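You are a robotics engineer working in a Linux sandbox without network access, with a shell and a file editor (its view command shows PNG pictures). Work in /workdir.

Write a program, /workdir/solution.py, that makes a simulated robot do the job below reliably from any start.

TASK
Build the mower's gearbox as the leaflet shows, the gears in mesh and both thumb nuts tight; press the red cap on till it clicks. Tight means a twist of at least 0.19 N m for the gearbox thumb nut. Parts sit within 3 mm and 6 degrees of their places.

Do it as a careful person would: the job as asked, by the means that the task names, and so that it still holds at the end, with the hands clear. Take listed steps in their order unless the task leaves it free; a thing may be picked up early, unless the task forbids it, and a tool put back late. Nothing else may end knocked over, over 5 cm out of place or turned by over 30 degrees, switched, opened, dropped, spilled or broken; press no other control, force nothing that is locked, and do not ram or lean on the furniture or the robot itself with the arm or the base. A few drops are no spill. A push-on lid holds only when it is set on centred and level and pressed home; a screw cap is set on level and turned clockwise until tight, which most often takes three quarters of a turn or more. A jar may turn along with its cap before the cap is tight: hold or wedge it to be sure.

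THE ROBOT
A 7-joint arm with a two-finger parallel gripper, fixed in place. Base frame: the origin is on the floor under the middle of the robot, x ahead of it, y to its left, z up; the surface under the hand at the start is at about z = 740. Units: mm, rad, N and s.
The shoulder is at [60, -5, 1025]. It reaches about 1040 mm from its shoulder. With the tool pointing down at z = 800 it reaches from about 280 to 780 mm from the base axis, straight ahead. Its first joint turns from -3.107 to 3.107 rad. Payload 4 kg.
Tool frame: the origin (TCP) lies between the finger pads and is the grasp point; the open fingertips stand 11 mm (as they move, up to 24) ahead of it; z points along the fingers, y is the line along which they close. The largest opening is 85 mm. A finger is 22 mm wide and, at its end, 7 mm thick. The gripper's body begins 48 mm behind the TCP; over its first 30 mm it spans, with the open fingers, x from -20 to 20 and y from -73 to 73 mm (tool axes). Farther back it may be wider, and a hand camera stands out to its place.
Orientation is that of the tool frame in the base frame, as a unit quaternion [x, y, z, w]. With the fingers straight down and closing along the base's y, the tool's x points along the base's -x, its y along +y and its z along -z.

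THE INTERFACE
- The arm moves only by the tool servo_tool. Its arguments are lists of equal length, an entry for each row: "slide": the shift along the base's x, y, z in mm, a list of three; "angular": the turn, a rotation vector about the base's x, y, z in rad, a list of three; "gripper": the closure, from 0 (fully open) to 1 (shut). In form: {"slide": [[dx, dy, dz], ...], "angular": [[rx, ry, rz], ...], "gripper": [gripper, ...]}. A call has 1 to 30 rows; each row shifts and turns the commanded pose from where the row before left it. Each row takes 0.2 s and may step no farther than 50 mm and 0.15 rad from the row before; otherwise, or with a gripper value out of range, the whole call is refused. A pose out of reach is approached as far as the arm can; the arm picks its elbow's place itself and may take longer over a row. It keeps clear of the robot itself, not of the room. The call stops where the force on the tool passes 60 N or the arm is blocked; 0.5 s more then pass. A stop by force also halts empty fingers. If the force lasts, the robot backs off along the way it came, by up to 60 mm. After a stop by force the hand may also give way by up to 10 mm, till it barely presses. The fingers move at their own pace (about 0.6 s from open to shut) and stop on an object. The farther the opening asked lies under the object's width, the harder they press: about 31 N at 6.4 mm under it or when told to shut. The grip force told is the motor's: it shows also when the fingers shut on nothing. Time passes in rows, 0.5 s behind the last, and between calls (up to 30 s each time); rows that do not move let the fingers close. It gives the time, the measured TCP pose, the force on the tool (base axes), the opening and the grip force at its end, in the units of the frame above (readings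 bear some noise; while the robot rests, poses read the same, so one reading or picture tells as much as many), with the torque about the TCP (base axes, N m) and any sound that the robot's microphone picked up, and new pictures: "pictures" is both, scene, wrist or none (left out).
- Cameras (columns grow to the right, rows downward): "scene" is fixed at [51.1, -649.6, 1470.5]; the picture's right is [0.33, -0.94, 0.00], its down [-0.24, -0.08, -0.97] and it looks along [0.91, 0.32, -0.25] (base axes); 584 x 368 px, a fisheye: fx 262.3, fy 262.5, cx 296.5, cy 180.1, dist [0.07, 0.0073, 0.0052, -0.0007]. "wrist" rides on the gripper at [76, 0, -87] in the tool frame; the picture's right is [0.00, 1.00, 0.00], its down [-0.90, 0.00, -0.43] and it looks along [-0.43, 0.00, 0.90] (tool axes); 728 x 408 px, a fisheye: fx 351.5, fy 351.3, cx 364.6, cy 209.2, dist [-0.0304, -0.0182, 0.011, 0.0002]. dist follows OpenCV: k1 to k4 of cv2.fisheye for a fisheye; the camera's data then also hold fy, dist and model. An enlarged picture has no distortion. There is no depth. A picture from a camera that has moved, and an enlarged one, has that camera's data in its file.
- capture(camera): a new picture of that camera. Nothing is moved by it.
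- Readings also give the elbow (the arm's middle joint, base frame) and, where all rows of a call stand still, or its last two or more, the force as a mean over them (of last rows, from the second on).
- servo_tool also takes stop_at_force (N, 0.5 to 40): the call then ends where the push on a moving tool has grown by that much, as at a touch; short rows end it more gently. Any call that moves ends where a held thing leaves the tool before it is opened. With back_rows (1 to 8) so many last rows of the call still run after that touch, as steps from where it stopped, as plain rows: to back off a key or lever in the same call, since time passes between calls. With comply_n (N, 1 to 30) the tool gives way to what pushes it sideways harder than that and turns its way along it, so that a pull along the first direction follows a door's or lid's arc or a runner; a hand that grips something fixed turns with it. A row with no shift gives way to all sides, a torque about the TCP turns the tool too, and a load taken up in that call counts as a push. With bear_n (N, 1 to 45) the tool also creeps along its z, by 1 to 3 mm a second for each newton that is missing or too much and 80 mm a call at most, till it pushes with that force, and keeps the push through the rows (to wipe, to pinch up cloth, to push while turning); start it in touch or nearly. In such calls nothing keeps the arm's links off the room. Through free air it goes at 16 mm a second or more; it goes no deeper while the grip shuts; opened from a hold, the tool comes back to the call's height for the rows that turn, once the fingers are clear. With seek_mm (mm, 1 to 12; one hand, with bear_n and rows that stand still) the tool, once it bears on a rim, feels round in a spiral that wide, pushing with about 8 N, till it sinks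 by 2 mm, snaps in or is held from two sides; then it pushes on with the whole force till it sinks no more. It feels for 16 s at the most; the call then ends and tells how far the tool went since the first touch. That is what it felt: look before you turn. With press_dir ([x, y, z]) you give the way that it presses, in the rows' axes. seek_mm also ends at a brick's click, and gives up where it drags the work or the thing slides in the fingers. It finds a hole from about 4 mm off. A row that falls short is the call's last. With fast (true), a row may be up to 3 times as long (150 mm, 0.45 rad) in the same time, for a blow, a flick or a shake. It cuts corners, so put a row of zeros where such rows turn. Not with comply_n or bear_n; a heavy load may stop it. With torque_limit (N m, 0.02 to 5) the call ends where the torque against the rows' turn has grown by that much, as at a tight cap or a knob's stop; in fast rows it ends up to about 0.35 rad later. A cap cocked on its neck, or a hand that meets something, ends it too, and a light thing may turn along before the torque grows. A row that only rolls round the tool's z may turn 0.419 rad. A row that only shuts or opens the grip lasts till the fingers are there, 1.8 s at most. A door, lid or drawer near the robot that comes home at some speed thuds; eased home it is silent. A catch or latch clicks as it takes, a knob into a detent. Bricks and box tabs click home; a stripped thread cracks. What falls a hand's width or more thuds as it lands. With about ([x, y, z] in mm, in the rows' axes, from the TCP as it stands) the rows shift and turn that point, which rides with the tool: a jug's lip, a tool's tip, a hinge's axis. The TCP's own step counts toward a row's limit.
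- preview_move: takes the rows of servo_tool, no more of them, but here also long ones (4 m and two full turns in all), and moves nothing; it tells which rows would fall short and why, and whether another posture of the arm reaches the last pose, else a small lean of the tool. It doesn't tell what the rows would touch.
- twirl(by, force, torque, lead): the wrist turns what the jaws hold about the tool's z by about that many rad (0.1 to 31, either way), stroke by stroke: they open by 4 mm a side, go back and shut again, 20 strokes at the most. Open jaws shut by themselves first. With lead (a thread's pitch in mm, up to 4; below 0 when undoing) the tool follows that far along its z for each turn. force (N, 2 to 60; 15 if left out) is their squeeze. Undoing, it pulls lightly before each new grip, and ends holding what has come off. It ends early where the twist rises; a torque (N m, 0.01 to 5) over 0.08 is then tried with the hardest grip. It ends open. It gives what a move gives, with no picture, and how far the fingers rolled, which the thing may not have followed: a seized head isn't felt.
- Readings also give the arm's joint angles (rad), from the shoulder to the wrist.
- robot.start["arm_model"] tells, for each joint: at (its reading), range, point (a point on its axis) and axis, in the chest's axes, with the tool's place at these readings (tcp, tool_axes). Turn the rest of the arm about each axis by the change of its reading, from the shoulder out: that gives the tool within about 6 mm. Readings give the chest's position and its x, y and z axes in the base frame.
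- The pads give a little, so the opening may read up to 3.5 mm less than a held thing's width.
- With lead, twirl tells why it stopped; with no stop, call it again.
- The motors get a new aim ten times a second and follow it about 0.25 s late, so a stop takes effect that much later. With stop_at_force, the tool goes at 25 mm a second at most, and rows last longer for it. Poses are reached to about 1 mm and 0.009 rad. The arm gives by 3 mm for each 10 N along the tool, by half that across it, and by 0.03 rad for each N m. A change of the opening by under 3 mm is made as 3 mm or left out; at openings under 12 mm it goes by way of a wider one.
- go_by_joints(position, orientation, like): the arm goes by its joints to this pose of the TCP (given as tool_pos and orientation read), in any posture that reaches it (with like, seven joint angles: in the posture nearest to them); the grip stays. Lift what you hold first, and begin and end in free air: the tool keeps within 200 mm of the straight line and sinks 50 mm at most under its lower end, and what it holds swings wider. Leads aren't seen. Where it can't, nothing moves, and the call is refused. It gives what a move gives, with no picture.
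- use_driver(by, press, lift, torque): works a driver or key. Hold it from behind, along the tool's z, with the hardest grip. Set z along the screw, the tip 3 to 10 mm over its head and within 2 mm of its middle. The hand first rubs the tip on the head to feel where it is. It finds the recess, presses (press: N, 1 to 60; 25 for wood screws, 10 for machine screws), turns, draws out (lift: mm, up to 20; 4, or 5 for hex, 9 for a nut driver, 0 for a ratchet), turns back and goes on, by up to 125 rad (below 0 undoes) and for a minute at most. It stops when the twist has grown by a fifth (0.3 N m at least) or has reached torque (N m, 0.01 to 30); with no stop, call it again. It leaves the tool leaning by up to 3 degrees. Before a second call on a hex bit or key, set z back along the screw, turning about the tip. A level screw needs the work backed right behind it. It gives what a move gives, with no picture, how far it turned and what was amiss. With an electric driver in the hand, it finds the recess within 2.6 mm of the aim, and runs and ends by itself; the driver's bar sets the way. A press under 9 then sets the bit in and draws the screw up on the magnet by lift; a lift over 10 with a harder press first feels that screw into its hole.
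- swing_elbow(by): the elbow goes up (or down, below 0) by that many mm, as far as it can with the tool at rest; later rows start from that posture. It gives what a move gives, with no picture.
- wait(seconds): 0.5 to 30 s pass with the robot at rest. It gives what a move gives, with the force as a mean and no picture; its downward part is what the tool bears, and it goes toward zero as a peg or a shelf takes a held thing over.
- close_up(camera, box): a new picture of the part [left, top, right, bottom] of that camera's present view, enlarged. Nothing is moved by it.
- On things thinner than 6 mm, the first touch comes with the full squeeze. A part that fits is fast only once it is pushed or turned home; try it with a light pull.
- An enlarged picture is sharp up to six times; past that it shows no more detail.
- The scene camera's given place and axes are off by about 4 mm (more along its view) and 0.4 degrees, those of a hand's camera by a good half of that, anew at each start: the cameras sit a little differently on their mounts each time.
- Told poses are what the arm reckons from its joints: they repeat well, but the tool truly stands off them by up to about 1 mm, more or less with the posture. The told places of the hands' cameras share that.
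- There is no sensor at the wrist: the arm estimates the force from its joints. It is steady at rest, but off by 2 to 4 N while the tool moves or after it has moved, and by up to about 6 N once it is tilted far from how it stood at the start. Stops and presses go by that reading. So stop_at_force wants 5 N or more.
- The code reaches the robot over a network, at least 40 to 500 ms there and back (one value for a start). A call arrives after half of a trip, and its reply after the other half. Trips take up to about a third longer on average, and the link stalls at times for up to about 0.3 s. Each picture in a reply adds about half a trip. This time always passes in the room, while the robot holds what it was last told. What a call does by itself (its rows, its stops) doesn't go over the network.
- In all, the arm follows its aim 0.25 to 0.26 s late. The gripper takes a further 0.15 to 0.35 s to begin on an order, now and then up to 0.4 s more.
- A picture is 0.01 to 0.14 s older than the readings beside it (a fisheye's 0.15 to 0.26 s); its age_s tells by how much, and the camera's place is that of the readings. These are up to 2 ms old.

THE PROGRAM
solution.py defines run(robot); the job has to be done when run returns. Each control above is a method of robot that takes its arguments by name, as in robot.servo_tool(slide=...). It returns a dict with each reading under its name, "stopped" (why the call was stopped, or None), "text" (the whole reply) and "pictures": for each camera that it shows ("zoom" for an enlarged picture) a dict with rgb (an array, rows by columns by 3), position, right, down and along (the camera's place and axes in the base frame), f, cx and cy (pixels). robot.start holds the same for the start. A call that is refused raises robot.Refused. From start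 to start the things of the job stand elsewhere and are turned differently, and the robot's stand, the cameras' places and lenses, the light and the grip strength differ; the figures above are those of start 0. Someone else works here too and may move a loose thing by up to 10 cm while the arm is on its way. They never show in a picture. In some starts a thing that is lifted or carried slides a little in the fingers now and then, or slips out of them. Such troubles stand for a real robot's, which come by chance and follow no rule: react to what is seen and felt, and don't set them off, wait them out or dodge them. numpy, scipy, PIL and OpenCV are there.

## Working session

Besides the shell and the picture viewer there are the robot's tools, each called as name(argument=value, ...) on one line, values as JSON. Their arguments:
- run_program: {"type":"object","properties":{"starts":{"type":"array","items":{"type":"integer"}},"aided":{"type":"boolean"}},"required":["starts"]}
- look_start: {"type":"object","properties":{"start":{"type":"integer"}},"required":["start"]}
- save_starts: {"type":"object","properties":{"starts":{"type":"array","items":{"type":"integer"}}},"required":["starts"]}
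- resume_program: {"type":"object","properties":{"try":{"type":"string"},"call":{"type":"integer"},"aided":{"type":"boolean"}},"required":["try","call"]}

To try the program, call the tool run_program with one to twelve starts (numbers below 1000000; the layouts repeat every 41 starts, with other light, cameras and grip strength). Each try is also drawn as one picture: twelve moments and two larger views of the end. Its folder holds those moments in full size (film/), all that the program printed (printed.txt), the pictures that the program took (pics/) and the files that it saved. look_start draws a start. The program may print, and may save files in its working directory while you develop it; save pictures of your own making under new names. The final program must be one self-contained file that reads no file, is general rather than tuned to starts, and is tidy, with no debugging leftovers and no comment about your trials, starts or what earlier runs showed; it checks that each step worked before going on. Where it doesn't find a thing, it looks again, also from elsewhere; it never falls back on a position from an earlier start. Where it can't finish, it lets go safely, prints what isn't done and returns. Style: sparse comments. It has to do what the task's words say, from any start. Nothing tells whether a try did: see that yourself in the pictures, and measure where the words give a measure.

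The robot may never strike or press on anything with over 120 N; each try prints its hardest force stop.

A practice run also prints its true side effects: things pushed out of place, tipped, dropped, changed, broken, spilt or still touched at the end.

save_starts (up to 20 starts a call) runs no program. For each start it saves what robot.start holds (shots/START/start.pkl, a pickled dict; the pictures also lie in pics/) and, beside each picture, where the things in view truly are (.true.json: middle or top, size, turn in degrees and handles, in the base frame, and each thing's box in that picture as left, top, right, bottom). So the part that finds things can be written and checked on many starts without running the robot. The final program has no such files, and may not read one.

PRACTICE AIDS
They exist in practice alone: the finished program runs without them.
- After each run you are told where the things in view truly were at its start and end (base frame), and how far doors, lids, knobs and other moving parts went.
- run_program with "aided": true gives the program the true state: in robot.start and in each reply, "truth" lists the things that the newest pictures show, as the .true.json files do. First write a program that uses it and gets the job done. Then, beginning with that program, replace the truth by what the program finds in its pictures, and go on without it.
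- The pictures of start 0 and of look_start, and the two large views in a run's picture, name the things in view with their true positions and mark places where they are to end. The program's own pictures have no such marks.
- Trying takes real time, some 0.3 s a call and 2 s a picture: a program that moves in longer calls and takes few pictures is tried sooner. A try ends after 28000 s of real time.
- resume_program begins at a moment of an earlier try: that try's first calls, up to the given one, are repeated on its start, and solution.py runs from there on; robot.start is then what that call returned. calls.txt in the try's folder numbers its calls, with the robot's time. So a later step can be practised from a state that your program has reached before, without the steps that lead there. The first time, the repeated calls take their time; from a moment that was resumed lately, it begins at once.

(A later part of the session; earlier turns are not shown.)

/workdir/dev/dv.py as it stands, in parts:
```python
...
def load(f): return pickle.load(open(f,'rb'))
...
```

```bash
cd /workdir; cat dev/src/50_arm.py dev/src/55_motion.py dev/src/60_world.py
```

```text
# ---------------------------------------------------------------- the arm

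UPPER_ARM, FOREARM, WRIST_BACK = 420.8, 314.3, 310.0
FAST, SLOW = 45.0, 12.0


class Arm:
    def __init__(self, robot):
        self.robot = robot
        self.reading = robot.start
        self.shoulder = (np.array(robot.start["chest position"]) + robot.start["arm_model"]["point"][0]) * (1, 1, 0)
        self.shoulder[2] = robot.start["chest position"][2]
        self.lens = robot.start["pictures"]["wrist"]
        self.camera = Camera()
        self.closure = 0.0
        self.at_rest = True

    @property
    def pose(self):
        return Pose(self.reading["tool_pos"], Rotation.from_quat(self.reading["orientation"]).as_matrix())

    @property
    def opening(self):
        return float(np.clip(self.reading["grip_width"], 0, FULL_OPENING))

    @property
    def force(self):
        return np.array(self.reading["wrist_force"])

    def azimuth(self, point):
        return heading(point - self.shoulder)

    def wrist(self, pose):
        return pose.p - WRIST_BACK * pose.axis - self.shoulder

    def joints(self, pose):
        """The elbow-up posture for a pose."""
        w = self.wrist(pose)
        d = np.clip(np.linalg.norm(w), 120, UPPER_ARM + FOREARM - 0.1)
        lift = np.arctan2(np.hypot(*w[:2]), w[2]) - np.arccos((UPPER_ARM ** 2 + d ** 2 - FOREARM ** 2) / (2 * UPPER_ARM * d))
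        elbow = np.arccos((d ** 2 - UPPER_ARM ** 2 - FOREARM ** 2) / (2 * UPPER_ARM * FOREARM))
        M = (turn(UP * heading(w)) @ turn(EY * (lift + elbow))).T @ pose.R
        return vec(heading(w), lift, 0, elbow, -heading(M[:, 2]), np.arccos(np.clip(M[2, 2], -1, 1)),
                   np.arctan2(M[2, 1], M[2, 0]))

    def ease(self, pose):
        """From 1 well inside the joints' ranges down to 0 at their ends, and below that beyond them."""
        q = self.joints(pose)
        return min(1.0, (729 - np.linalg.norm(self.wrist(pose))) / 40, (q[1] - 0.03) / 0.15, (2.47 - q[3]) / 0.2,
                   (1.5 - abs(q[4])) / 0.6, (q[5] - 0.2) / 0.3, (1.98 - q[5]) / 0.15, (2.7 - abs(q[6])) / 0.3)

    def within_reach(self, pose):
        """The pose, shifted towards or away from the robot as far as the arm needs."""
        outward = unit(self.wrist(pose) * (1, 1, 0))
        for _ in range(90):
            q = self.joints(pose)
            if np.linalg.norm(self.wrist(pose)) > 728 or q[5] > 1.98:
                pose = pose.moved(-4 * outward)
            elif q[1] < 0.06 or q[3] > 2.47:
                pose = pose.moved(4 * outward)
            else:
                break
        return pose

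    def swing(self, start, end):
        """Poses from start to end round the robot, rolling the way that the last joint allows."""
        def split(pose):
            w = self.wrist(pose)
            R = turn(UP * -heading(w)) @ pose.R
            tilt = unit(np.cross(-UP, R[:, 2])) * np.arccos(np.clip(-R[2, 2], -1, 1))
            roll, last = heading((turn(-tilt) @ R)[:, 0]), self.joints(pose)[6]
            return vec(np.hypot(*w[:2]), heading(w), w[2], last + wrap(roll - last), *tilt)

        a, b = split(start), split(end)
        change = np.abs(b - a)
        length = np.linalg.norm(change[:3] * (1, max(a[0], b[0]), 1)) + WRIST_BACK * np.linalg.norm(change[4:])
        poses = []
        for s in np.linspace(a, b, int(max(length / 40, (change[1] + change[3]) / 0.13)) + 2)[1:]:
            R = turn(UP * s[1]) @ turn(s[4:]) @ facing(s[3])
            poses.append(Pose(self.shoulder + polar(*s[:3]) + WRIST_BACK * R[:, 2], R))
        return poses

    def call(self, control, **arguments):
        self.reading = getattr(self.robot, control)(**arguments)
        self.at_rest = control == "wait"
        return self.reading["stopped"]

    def rows(self, rows, **options):
        """Runs (shift, turn) rows; gives the reason if they were stopped."""
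        for first in range(0, len(rows), 30):
            part = rows[first:first + 30]
            stopped = self.call("servo_tool", slide=[np.asarray(r[0], float).tolist() for r in part],
                                angular=[np.asarray(r[1], float).tolist() for r in part],
                                gripper=[self.closure] * len(part), **options)
            if stopped:
                return stopped
        return None

    @staticmethod
    def stretch(shift=(0, 0, 0), spin=(0, 0, 0), step=SLOW, swivel=0.14):
        shift, spin = np.array(shift, float), np.array(spin, float)
        n = int(max(np.linalg.norm(shift) / step, np.linalg.norm(spin) / swivel)) + 1
        return [(shift / n, spin / n)] * n

    def follow(self, legs, rest=0, **options):
        """Goes through (pose, step length) legs."""
        rows, last = [], self.pose
        for pose, step in legs:
            rows += self.stretch(pose.p - last.p, rotvec_of(pose.R @ last.R.T), step)
            last = pose
        stopped = self.rows(rows + self.stretch() * rest, **options)
        self.at_rest = rest > 0 and not stopped
        return stopped

    def go(self, pose, step=SLOW, **options):
        return self.follow([(pose, step)], **options)

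    def shift(self, shift, step=SLOW, **options):
        return self.rows(self.stretch(shift, step=step), **options)

    def set_opening(self, opening):
        self.closure = float(np.clip(1 - opening / FULL_OPENING, 0, 1))
        self.rows(self.stretch() * 2)

    def untwist(self):
        """Brings the arm back to its elbow-up posture, should it have drifted from it."""
        like = self.joints(self.pose)
        if abs(self.reading["joint angles"][2]) > 0.25:
            self.call("swing_elbow", by=150)
        if np.abs(like - self.reading["joint angles"]).max() > 0.9:
            self.call("go_by_joints", position=self.reading["tool_pos"], orientation=self.reading["orientation"],
                      like=like.tolist())

    def viewpoint(self, target, distance, yaw, pitch):
        R = facing(yaw, pitch)
        return Pose(target - R @ (LENS + turn(EY * -FREE_SIGHT)[:, 2] * distance), R)

    def look(self, target, radius):
        """An enlarged picture of what lies within the radius of the target."""
        if not self.at_rest:
            self.call("wait", seconds=0.5)
        tool = self.pose
        x, y, z = (tool.inv(target) - LENS) @ np.array([EY, np.cross(SIGHT, EY), SIGHT]).T
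        angle = np.arctan2(np.hypot(x, y), z)
        bent = angle * np.polyval([*self.lens["dist"][::-1], 1], angle ** 2)
        middle = unit(vec(x, y)) * bent * self.lens["f"] + (self.lens["cx"], self.lens["cy"])
        size = vec(*self.lens["rgb"].shape[1::-1])
        half = np.clip(np.arctan2(radius, np.linalg.norm((x, y, z))) * self.lens["f"], 50, size / 2)
        middle = np.clip(middle, half, size - half)
        box = np.round([*(middle - half), *(middle + half)]).astype(int).tolist()
        picture = self.robot.close_up(camera="wrist", box=box)["pictures"]["zoom"]
        return View(picture, self.camera, tool, self.opening)

class Clearance:
    """Tells how far points stay from the things round a place."""
    MARGINS = (1.0, 2.0, 4.0, 7.0, 11.0)

    def __init__(self, blocks, centre):
        self.map = HeightMap(blocks, centre - 330, centre + 330, 1.0, BENCH_Z)
        self.levels = [self.map.grown(margin) + 0.9 for margin in self.MARGINS]

    def __call__(self, points):
        kept = 0.0
        for margin, heights in zip(self.MARGINS, self.levels):
            if (self.map.at(points, heights) > points[:, 2]).any():
                break
            kept = margin
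        return kept


class Pilot:
    """Moves the hand over the things on the bench."""

    def __init__(self, arm, obstacles):
        self.arm, self.obstacles = arm, obstacles

    def rise(self, pose, height):
        heights = np.linspace(pose.p[2], height, int(max(height - pose.p[2], 0) / 30) + 2)[1:]
        return [self.arm.within_reach(pose.moved(UP * max(z - pose.p[2], 0))) for z in heights]

    def travel(self, target, load=np.zeros((0, 3))):
        """Goes up, across and down to the target; load holds points of what is carried, in the tool's axes."""
        arm, start = self.arm, self.arm.pose
        room = HeightMap(self.obstacles(), arm.shoulder - 1400, arm.shoulder + 1400, 4.0, BENCH_Z)
        tops = room.grown(20) + 18
        points = np.vstack([hand_points(round(arm.opening))[::3], load])

        def intrusion(pose):
            if any(np.linalg.norm((pose.p - end.p)[:2]) < 3 and np.allclose(pose.R, end.R, atol=0.02) for end in (start, target)):
                return 0.0
            P = pose(points)
            return max(0.0, np.max(room.at(P, tops) - P[:, 2]))

        routes = []
        for height in np.arange(min(start.p[2], target.p[2]), max(1130, start.p[2] + 1), 35):
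            up, down = self.rise(start, height), self.rise(target, height)
            across = arm.swing(up[-1], down[-1])
            routes.append((sum(map(intrusion, up + across + down)), up, across, down))
            if routes[-1][0] == 0:
                break
        _, up, across, down = min(routes, key=lambda route: route[0])
        stopped = arm.follow([(pose, FAST) for pose in up + across])
        if not stopped:
            arm.untwist()
            legs = [(pose, SLOW if pose.p[2] < target.p[2] + 35 else 2 * SLOW) for pose in down[::-1] + [target]]
            stopped = arm.follow(legs, rest=2)
        if stopped or np.linalg.norm(arm.pose.p - target.p) > 15:
            raise Failed(f"the hand did not get through ({stopped})")

    def view_from(self, target, distance, radius, yaws=None, slant=0.0, lowest=0.0):
        """Looks at the target from about that far, slanted so much from straight above."""
        arm = self.arm
        clearance = Clearance(self.obstacles(), target)
        if yaws is None:
            yaws = arm.azimuth(target) + vec(0, 0.8, -0.8, 1.6, -1.6, 2.3, -2.3)
        options = []
        for k, yaw in enumerate(yaws):
            for extra in (0, 0.15, -0.15, 0.3, -0.3, 0.45, 0.6, 0.8):
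                for farther in (1, 1.25, 1.6):
                    pose = arm.viewpoint(target, distance * farther, yaw, FREE_SIGHT - slant + extra)
                    if arm.ease(pose) > 0.15 and pose.p[2] > lowest:
                        options.append((abs(extra) + 0.02 * k + farther, pose))
        for _, pose in sorted(options, key=lambda option: option[0]):
            if clearance(pose(hand_points(round(arm.opening))) - 20 * UP) > 10:
                self.travel(pose)
                return arm.look(target, radius)
        raise Failed("no place to look from")

# ---------------------------------------------------------------- what is on the bench

BENCH = (-550, 750, -280, 420)
STOCK = {"bushing": 2, "dowel pin": 2, "plain shaft": 2, "output shaft": 1, "input shaft": 1, "short spacer": 2,
         "long spacer": 2, "double gear": 2, "bronze gear": 1, "thumb nut": 2, "pulley": 1, "red cap": 1}
USUAL = {kind: (0,) for kind in STOCK if kind != "plain shaft"} | {"thumb nut": (79,), "input shaft": (0, 103)}
FALLEN = {"bushing": (73, 180), "dowel pin": (90,), "plain shaft": (0, 90), "output shaft": (90,), "input shaft": (60,),
          "short spacer": (90,), "long spacer": (90,), "double gear": (180,), "bronze gear": (180,),
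          "thumb nut": (0, 180), "pulley": (90, 180), "red cap": (90, 180)}
SURE, LIKELY = 0.42, 0.3


class World:
    def __init__(self, arm):
        self.arm = arm
        self.pilot = Pilot(arm, self.obstacles)
        self.housing = None
        self.things = []

    def obstacles(self, without=None):
        blocks = [block for thing in self.things if thing is not without for block in thing.blocks]
        if self.housing:
            left, right, front, back = BENCH
            blocks += [self.housing.pose(prism(rectangle(right + 5, right + 900, front - 600, back), BENCH_Z, 1800)),
                       self.housing.pose(prism(rectangle(left, right, back, back + 100), BENCH_Z, 1000))]
        return blocks

    def find_housing(self):
        arm, model = self.arm, MODELS["housing"]
        for azimuth, radius in [(a, r) for r in (560, 400, 720) for a in (0, 0.75, -0.75, 0.37, -0.37, 1.3, -1.3)]:
            target = arm.shoulder * (1, 1, 0) + polar(radius, azimuth, RIM_Z)
            view = self.pilot.view_from(target, 430, 260, lowest=1060)
            poses = [pose for d in patch(140, 140) for pose in spun(model, *(target + d)[:2], 0, np.arange(24) * PI / 24)]
            value, pose = search([view], model, poses, patch(70, 10), 10)
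            for _ in range(2 if value > 0.15 else 0):
                centre = pose(model.centre)
                view = self.pilot.view_from(vec(*centre[:2], RIM_Z), 430, 190, lowest=1060)
                poses = spun(model, *centre[:2], 0, pose.yaw + grid((0, PI), (-0.05, 0, 0.05)).sum(1))
                value, pose = search([view], model, poses, grid(span(130, 4), span(16, 4), (0,)) @ pose.R.T, 4, tries=6)
                if value > 0.45:
                    self.housing = Thing("housing", pose)
                    self.things.append(self.housing)
                    return
        raise Failed("the housing was not found")

    def overview(self):
        places = grid((-410, -155, 100, 355, 610), (-140, 150), (BENCH_Z,))
        places = np.vstack([places[::2], places[::-2]])
        return [self.pilot.view_from(self.housing.pose(place), 500, 215, lowest=1060) for place in places]

    def calibrate(self, views):
        """Learns how the camera sits on its mount, from views of the housing from all sides."""
        housing, camera = self.housing, self.arm.camera
        views = list(views)
        for u, distance, yaw, slant in ((20, 200, PI, 0.2), (100, 330, 0.7 * PI, 0.25), (100, 240, PI / 2, 0.3),
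                                        (100, 330, 0.3 * PI, -0.2), (180, 200, 0, 0.2)):
            yaws = housing.pose.yaw + yaw + vec(0, 0.3, -0.3, 0.7, -0.7)
            views.append(self.pilot.view_from(housing.pose((u, 0, 800)), distance, 0.5 * distance, yaws, slant, 880))

        def place(x):
            camera.mount(x[3:])
            return Pose.flat(x[0], x[1], 0, x[2])

        start = np.r_[housing.pose.p[:2], housing.pose.yaw, camera.error]
        x, support = fit(views, visible_edges(housing.model), place, start, [10, 10, 0.05, 3, 3, 3, 0.01, 0.01, 0.01],
                         (30, 20, 12, 8, 5, 3, 2, 2))
        housing.pose = place(x)
        if support < 0.4:
            raise Failed("the camera could not be calibrated")
        return views

    def of_kind(self, *kinds):
        return [thing for thing in self.things if thing.kind in kinds]

    @property
    def furniture(self):
        return self.of_kind("housing", "cover", "rack", "leaflet")

    def on_bench(self, points):
        u, v, _ = self.housing.pose.inv(points).T
        return (u > BENCH[0]) & (u < BENCH[1]) & (v > BENCH[2]) & (v < BENCH[3])

    def balance(self, views):
        """Learns the colours of the grey housing and the blue bench."""
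        def hue(points):
            seen = [view.pixels(view.project(points[view.shows(points, [self.housing])])) for view in views]
            return np.median(np.hstack([np.array(view.hues())[:2, pixels] for view, pixels in zip(views, seen)]), 1)

        self.arm.camera.cast += hue(self.housing.pose(grid(np.arange(-10, 210, 5), span(35, 5), (FLOOR_Z,))))
        self.arm.camera.bench = hue(self.housing.pose(grid(np.arange(*BENCH[:2], 20), np.arange(*BENCH[2:], 20), (BENCH_Z,))))[0]

    def find_leaflet(self, views):
        model = MODELS["leaflet"]
        poses = [self.housing.pose @ Pose.flat(u, 200, BENCH_Z, yaw) for u in (-60, 90, 240) for yaw in span(0.45, 0.05)]
        shifts = grid(span(80, 8), span(110, 8), (0,)) @ self.housing.pose.R.T
        value, pose = search(views, model, poses, shifts, 8, [self.housing], tries=5)
        if value < LIKELY / 2:
            raise Failed("the leaflet was not found")
        self.things.append(Thing("leaflet", pose))
        return value

    def find_board(self, kind, views):
        """Looks for the cover or the rack where its colour is densest."""
        model = MODELS[kind]
        colour = COLOURS.index(model.stripes[0][0])
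        shape = [len(np.arange(*limits, 10)) for limits in (BENCH[:2], BENCH[2:])]
        points = self.housing.pose(grid(np.arange(*BENCH[:2], 10), np.arange(*BENCH[2:], 10), (BENCH_Z + 12,)))
        coloured = np.zeros(len(points), np.float32)
        for view in views:
            coloured = np.maximum(coloured, view.likeness[view.pixels(view.project(points)), colour] * view.shows(points))
        density = cv2.GaussianBlur(coloured.reshape(shape), (0, 0), 4.5).ravel()
        for _ in range(3):
            place = points[density.argmax()]
            density[np.linalg.norm(points - place, axis=1) < 110] = 0
            poses = spun(model, *place[:2], BENCH_Z, np.arange(72) * PI / 36)
            near = sorted(views, key=lambda view: np.linalg.norm(view.project(place) - view.rows / 2))[:2]
            value, pose = search(near, model, poses, patch(60, 6), 6, self.of_kind("housing", "leaflet"), tries=6)
            if value > LIKELY:
                self.things.append(Thing(kind, pose))
                return value
        return 0.0

    def footing(self, centre, half, step):
        """Places round the centre, grouped by the height of what a part would stand on there."""
        points = patch(half, step) + centre * (1, 1, 0)
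        blocks = [block for thing in self.things if thing.kind not in STOCK or thing.model.radius > 40 for block in thing.blocks]
        heights = np.round(HeightMap(blocks, centre - half - 4, centre + half + 4, 1.0, BENCH_Z).at(points))
        allowed = self.on_bench(points)
        for leaflet in self.of_kind("leaflet"):
            heights[leaflet.model.relief.at(leaflet.pose.inv(points)) > 0] = BENCH_Z
        return [(z, points[allowed & (heights == z)]) for z in np.unique(heights[allowed])]

    def guesses(self, views, rests, place):
        """Parts that fit the views, best first; place(model, lift) gives where to search, how widely, and a weight."""
        rough = []
        for kind, tilts in rests.items():
            model = MODELS[kind]
            step = 2.0 if model.radius < 8 else 3.0
            for tilt in np.radians(tilts):
                centre, half, weight = place(model, model.resting(0, 0, 0, tilt)(model.centre)[2])
                probes = patch(half + model.radius, (half + model.radius) / 2) + vec(*centre[:2], BENCH_Z + 1)
                others = [t for t in self.furniture if any(t.hides(probes, view.eye).any() for view in views)]
                turns = 1 if tilt % PI == 0 else int(np.clip(model.size / 2, 16, 40))
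                for z, points in self.footing(centre, half, step):
                    for yaw in np.arange(turns) * 2 * PI / turns:
                        pose = model.resting(0, 0, z, tilt, yaw)
                        values, _ = match(views, model, pose, points, step, others)
                        rough.append((values.max() * weight, kind, pose.moved(points[values.argmax()])))
        rough.sort(key=lambda r: -r[0])
        found, tried = [], []
        for value, kind, pose in rough:
            if value > 0.6 * rough[0][0] and len(tried) < 8 and tried.count(kind) < 3:
                tried.append(kind)
                pose = refine(views, MODELS[kind], pose, FLAT, 3, self.furniture)
                found.append((score(views, MODELS[kind], pose, self.furniture)[0], Thing(kind, pose)))
        return sorted(found, key=lambda f: -f[0])

    def strays(self, view):
        """Masks of the spots in a picture that no known thing accounts for."""
        scale = view.f / (view.eye[2] - BENCH_Z)
        uv = grid(np.arange(0, view.cols, 8), np.arange(0, view.rows, 8))
        over = self.on_bench(view.on_plane(uv, BENCH_Z)).reshape(view.cols // 8, -1).T.astype(np.uint8)
        over = cv2.erode(cv2.resize(over, (view.cols, view.rows)), disc(4 * scale)) > 0
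        known = view.silhouette([block for thing in self.things for block in thing.blocks], 4 * scale)
        mask = cv2.morphologyEx((view.foreground & over).astype(np.uint8), cv2.MORPH_CLOSE, disc(2 * scale))
        mask = cv2.morphologyEx(mask * ~known, cv2.MORPH_OPEN, disc(2.2 * scale))
        count, labels = cv2.connectedComponents(mask)
        return [labels == k for k in range(1, count)]

    def identify(self, spot, view, views):
        """The part that a spot in the view shows, with its score."""
        middle, radius = cv2.minEnclosingCircle(np.argwhere(spot)[:, ::-1].astype(np.float32))
        ground = view.on_plane(middle, BENCH_Z + 10)
        radius /= view.scale(ground)
        others = [v for v in views if v is not view and v.shows(ground[None], self.furniture)[0]]
        views = [view] + sorted(others, key=lambda v: -v.scale(ground))[:2]

        def place(model, lift):
            return view.on_plane(middle, BENCH_Z + lift), min(abs(radius - model.size / 2) + 8, 50), min(model.size / radius / 2, 1) ** 0.6

        best = (0.0, 0.0, None)
        for rests in (USUAL, FALLEN):
            for value, thing in self.guesses(views, rests, place):
                share = view.silhouette(thing.blocks, 3 * view.scale(ground))[spot].mean()
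                if share > 0.15 and not self.collides(thing):
                    best = max(best, (value * (0.25 + 0.75 * share), value, thing), key=lambda b: b[0])
            if best[0] > SURE:
                break
        return best

    def collides(self, thing):
        """Whether the thing would overlap a known part."""
        core = thing.pose(UP * np.linspace(0.1, 0.9, 7)[:, None] * thing.model.height)
        for other in self.of_kind(*STOCK):
            x, y, z = other.pose.inv(core).T
            if any(0 < h < other.model.height and r < other.model.width_at(h, h) / 2 + 2 for r, h in zip(np.hypot(x, y), z)):
                return True
        return False
```

```bash
cd /workdir; cat dev/devlib.py dev/c2.py dev/dv.py dev/s1.py; ls runs shots
```

```text
import pickle,time
class Rec:
    """wraps robot, keeps truth, logs"""
    def __init__(s,robot): s.r=robot; s.truth=None; s.start=robot.start; s.Refused=robot.Refused
    def __getattr__(s,k):
        f=getattr(s.r,k)
        def g(**a):
            r=f(**a)
            if isinstance(r,dict) and r.get('truth') is not None and k=='close_up': s.truth=r['truth']
            return r
        return g
_n=[0]
_look=Arm.look
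def look(self,target,radius):
    v=_look(self,target,radius); name='v%03d'%_n[0]; _n[0]+=1; v.name=name
    cv2.imwrite(name+'.png',v.rgb[:,:,::-1])
    pickle.dump(dict(told=(v.told.p,v.told.R),f=v.f,middle=v.middle,tool=(v.tool.p,v.tool.R),opening=v.opening,truth=self.robot.truth,error=self.camera.error,cast=self.camera.cast,t=self.reading['time']),open(name+'.pkl','wb'))
    return v
Arm.look=look
np.set_printoptions(precision=2,suppress=True,linewidth=170)
def run(robot):
    arm=Arm(Rec(robot)); w=World(arm)
    w.find_housing()
    n0=_n[0]
    V=w.overview()
    print('j',arm.reading['joint angles'])
    w.things.append(Thing('leaflet',w.housing.pose@Pose.flat(80,140,740)))
    C=w.calibrate()
    print('first',n0,'housing',w.housing.pose.p,np.degrees(w.housing.pose.yaw),'cam',arm.camera.error*[1,1,1,100,100,100],[round(float(score([v],w.housing.model,w.housing.pose)[0]),2) for v in C])
    pickle.dump(dict(n0=n0,H=(w.housing.pose.p,w.housing.pose.R),error=arm.camera.error,truth=robot.start['truth']),open('world.pkl','wb'))
import glob,pickle,sys,time
for _f in sorted(glob.glob('/workdir/dev/src/*.py')): exec(compile(open(_f).read(),_f,'exec'))
np.set_printoptions(precision=2,suppress=True,linewidth=170)
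def load(f): return pickle.load(open(f,'rb'))
def draw(view,P,col=(0,255,0),im=None,r=1):
    if im is None: im=np.ascontiguousarray((255*(view.rgb[:,:,::-1]/255)**0.8).astype(np.uint8))
    for u in view.project(P):
        if np.abs(u).max()<5000: cv2.circle(im,(int(u[0]*16),int(u[1]*16)),int(r*16),col,-1,cv2.LINE_AA,4)
    return im
def montage(ims,n,sz,out='/workdir/dev/a.png'):
    ims=[cv2.resize(i,(sz,int(sz*i.shape[0]/i.shape[1])),interpolation=cv2.INTER_AREA) for i in ims]
    while len(ims)%n: ims.append(ims[0]*0)
    cv2.imwrite(out,np.vstack([np.hstack(ims[i:i+n]) for i in range(0,len(ims),n)]))

def oldview(f,cam):
    d=load(f); return View(d['pic'],cam,Pose(d['pos'],Rotation.from_quat(d['quat']).as_matrix()),d['w'])
def newview(f,cam):
    d=load(f+'.pkl'); p,R=d['told']
    v=View(dict(rgb=cv2.imread(f+'.png')[:,:,::-1],position=p,right=R[:,0],down=R[:,1],along=R[:,2],f=d['f'],cx=d['middle'][0],cy=d['middle'][1]),cam,Pose(*d['tool']),d['opening'])
    v.truth=d.get('truth'); return v
exec(open('/workdir/dev/dv.py').read())
NAMES={'bronze bushing':'bushing','belt pulley':'pulley','gearbox thumb nut':'thumb nut','gearbox cover':'cover'}
class FakeArm:
    def __init__(s): s.camera=Camera()
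def setup(run):
    d=load(run+'/world.pkl'); arm=FakeArm(); arm.camera.mount(d['error'])
    w=World(arm); w.housing=Thing('housing',Pose(*d['H'])); w.things=[w.housing]
    V=[newview(run+'/v%03d'%i,arm.camera) for i in range(d['n0'],d['n0']+15)]
    T=[]
    for L in [d['truth']]+[v.truth for v in V]:
        for t in L or []:
            if not any(t['name']==o['name'] and np.allclose(t['centre'],o['centre'],atol=3) for o in T): T.append(t)
    return w,V,T
def near(T,th):
    c=[(np.linalg.norm(th.centre-t['centre']),t) for t in T if NAMES.get(t['name'],t['name'])==th.kind]
    return min(c,key=lambda x:x[0]) if c else (-1,None)
RUNS=sorted(glob.glob('/workdir/runs/01[12]_start*'))
if __name__=='__main__':
  for run in [r for r in RUNS if len(sys.argv)<2 or r.split('start')[1] in sys.argv[1:]]:
    w,V,T=setup(run); t=time.time()
    w.balance(V[:10])
    a=w.find_leaflet(V[:10]); L=w.housing.pose.inv@w.things[-1].pose
    b=w.find_board('cover',V[:10]); c=w.find_board('rack',V[:10])
    print(run[-7:],len(T),'cast',w.arm.camera.cast,'%.2f'%w.arm.camera.bench,'leaf %.2f'%a,L.p,np.degrees(L.yaw).round(),'cover %.2f err %.1f'%(b,near(T,w.of_kind('cover')[0])[0]),'rack %.2f'%c,'%.1fs'%(time.time()-t))
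    r=w.of_kind('rack')[0]
    for at in RACK:
        M=MODELS['plain shaft']; p=Pose(r.pose((*at,RACK_TOP-RACK_DEPTH))); p=refine(V,M,p,FLAT*0.2,2,w.furniture); th=Thing('plain shaft',p)
        print('   shaft %.2f'%score(V,M,p,w.furniture)[0],'err %.1f'%near(T,th)[0],end=''); w.things.append(th)
    t0=time.time(); print()
    for i,v,spot in sorted([(i,v,s) for i,v in enumerate(V[:10]) for s in w.strays(v)],key=lambda x:-x[2].sum()):
            t=time.time()
            if v.silhouette([b for th in w.things for b in th.blocks],4)[spot].mean()>0.7: continue
            m,val,th=w.identify(spot,v,V)
            if th is None: print('   ',i,spot.sum(),'none'); continue
            e=near(T,th)[0]
            if m<0.42 or e>3.5: print('   ',i,spot.sum(),th.kind,'tilt %.0f'%np.degrees(th.tilt),'merit %.2f score %.2f'%(m,val),'err %.1f'%e,np.round(w.housing.pose.inv(th.centre)),'%.1fs'%(time.time()-t))
            if m>LIKELY: w.things.append(th)
    print('   %.0fs missing'%(time.time()-t0),{k:n-len(w.of_kind(k)) for k,n in STOCK.items() if n!=len(w.of_kind(k))})
runs:
002_start1
004_start1
005_start1
006_start24
007_start24
008_start24
009_start24
010_start0
010_start14
010_start21
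011_start13
011_start6
012_start0
012_start12
012_start14
012_start21
012_start3
012_start7

shots:
0
1
10
11
12
13
14
15
16
17
18
19
2
20
21
22
23
24
25
26
27
28
29
3
4
5
6
7
8
9
```

```bash
cd /workdir; python - <<'E'
import pickle,json
d=pickle.load(open('runs/012_start3/world.pkl','rb'))
for t in d['truth'][:30]: print(t)
s=pickle.load(open('shots/24/start.pkl','rb'))
print(s.keys())
E
ls shots/24 shots/24/pics; ls runs/012_start3 | head -60; cat runs/012_start3/calls.txt | head -5
```

```text
{'name': 'bronze bushing', 'centre': [265.0, 641.0, 751.0], 'size': [28.0, 27.0, 22.0], 'yaw': 79.0, 'tilt': 0, 'foot_top_z': [740.0, 762.0]}
{'name': 'plain shaft', 'centre': [634.0, 274.0, 788.0], 'size': [12.0, 12.0, 80.0], 'yaw': -45.0, 'tilt': 0, 'foot_top_z': [748.0, 828.0]}
{'name': 'dowel pin', 'centre': [555.0, 265.0, 754.0], 'size': [8.0, 8.0, 28.0], 'yaw': 32.0, 'tilt': 0, 'foot_top_z': [740.0, 768.0]}
{'name': 'bronze bushing', 'centre': [419.0, 679.0, 751.0], 'size': [28.0, 27.0, 22.0], 'yaw': -179.0, 'tilt': 0, 'foot_top_z': [740.0, 762.0]}
{'name': 'plain shaft', 'centre': [665.0, 244.0, 788.0], 'size': [12.0, 12.0, 80.0], 'yaw': -45.0, 'tilt': 0, 'foot_top_z': [748.0, 828.0]}
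{'name': 'dowel pin', 'centre': [595.0, 91.0, 754.0], 'size': [8.0, 8.0, 28.0], 'yaw': -22.0, 'tilt': 0, 'foot_top_z': [740.0, 768.0]}
{'name': 'short spacer', 'centre': [259.0, 541.0, 744.0], 'size': [22.0, 21.0, 9.0], 'yaw': -99.0, 'tilt': 0, 'foot_top_z': [740.0, 749.0]}
{'name': 'double gear', 'centre': [398.0, 822.0, 752.0], 'size': [89.0, 89.0, 24.0], 'yaw': 163.0, 'tilt': 0, 'foot_top_z': [740.0, 764.0]}
{'name': 'long spacer', 'centre': [99.0, 626.0, 751.0], 'size': [22.0, 21.0, 22.0], 'yaw': 122.0, 'tilt': 0, 'foot_top_z': [740.0, 762.0]}
{'name': 'long spacer', 'centre': [191.0, 582.0, 751.0], 'size': [22.0, 21.0, 22.0], 'yaw': 41.0, 'tilt': 0, 'foot_top_z': [740.0, 762.0]}
{'name': 'double gear', 'centre': [38.0, 718.0, 752.0], 'size': [89.0, 89.0, 24.0], 'yaw': 168.0, 'tilt': 0, 'foot_top_z': [740.0, 764.0]}
{'name': 'short spacer', 'centre': [463.0, 729.0, 744.0], 'size': [22.0, 21.0, 9.0], 'yaw': -23.0, 'tilt': 0, 'foot_top_z': [740.0, 749.0]}
{'name': 'input shaft', 'centre': [694.0, 324.0, 794.0], 'size': [41.0, 41.0, 108.0], 'yaw': 116.0, 'tilt': 0, 'foot_top_z': [740.0, 848.0]}
{'name': 'output shaft', 'centre': [708.0, 41.0, 780.0], 'size': [21.0, 21.0, 80.0], 'yaw': 152.0, 'tilt': 0, 'foot_top_z': [740.0, 820.0]}
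{'name': 'bronze gear', 'centre': [503.0, 167.0, 749.0], 'size': [89.0, 89.0, 19.0], 'yaw': -33.0, 'tilt': 0, 'foot_top_z': [740.0, 759.0]}
{'name': 'gearbox cover', 'centre': [355.0, 351.0, 752.0], 'size': [320.0, 142.0, 24.0], 'yaw': -44.0, 'tilt': 0, 'foot_top_z': [740.0, 764.0]}
dict_keys(['stopped', 'text', 'time', 'tool_pos', 'orientation', 'wrist_force', 'wrist_torque', 'grip_width', 'finger_force', 'joint angles', 'elbow', 'chest position', 'chest axes', 'pictures', 'arm_model'])
shots/24:
pics
start.pkl

shots/24/pics:
000_scene.json
000_scene.png
000_scene.true.json
000_wrist.json
000_wrist.png
000_wrist.true.json
calls.txt
film
film.png
pics
printed.txt
solution.py
v000.pkl
v000.png
v001.pkl
v001.png
v002.pkl
v002.png
v003.pkl
v003.png
v004.pkl
v004.png
v005.pkl
v005.png
v006.pkl
v006.png
v007.pkl
v007.png
v008.pkl
v008.png
v009.pkl
v009.png
v010.pkl
v010.png
v011.pkl
v011.png
v012.pkl
v012.png
v013.pkl
v013.png
v014.pkl
v014.png
v015.pkl
v015.png
v016.pkl
v016.png
v017.pkl
v017.png
v018.pkl
v018.png
v019.pkl
v019.png
world.pkl
1 5.8 s servo_tool
2 7.2 s swing_elbow
3 8.7 s servo_tool
4 8.9 s close_up
5 13.4 s servo_tool
```

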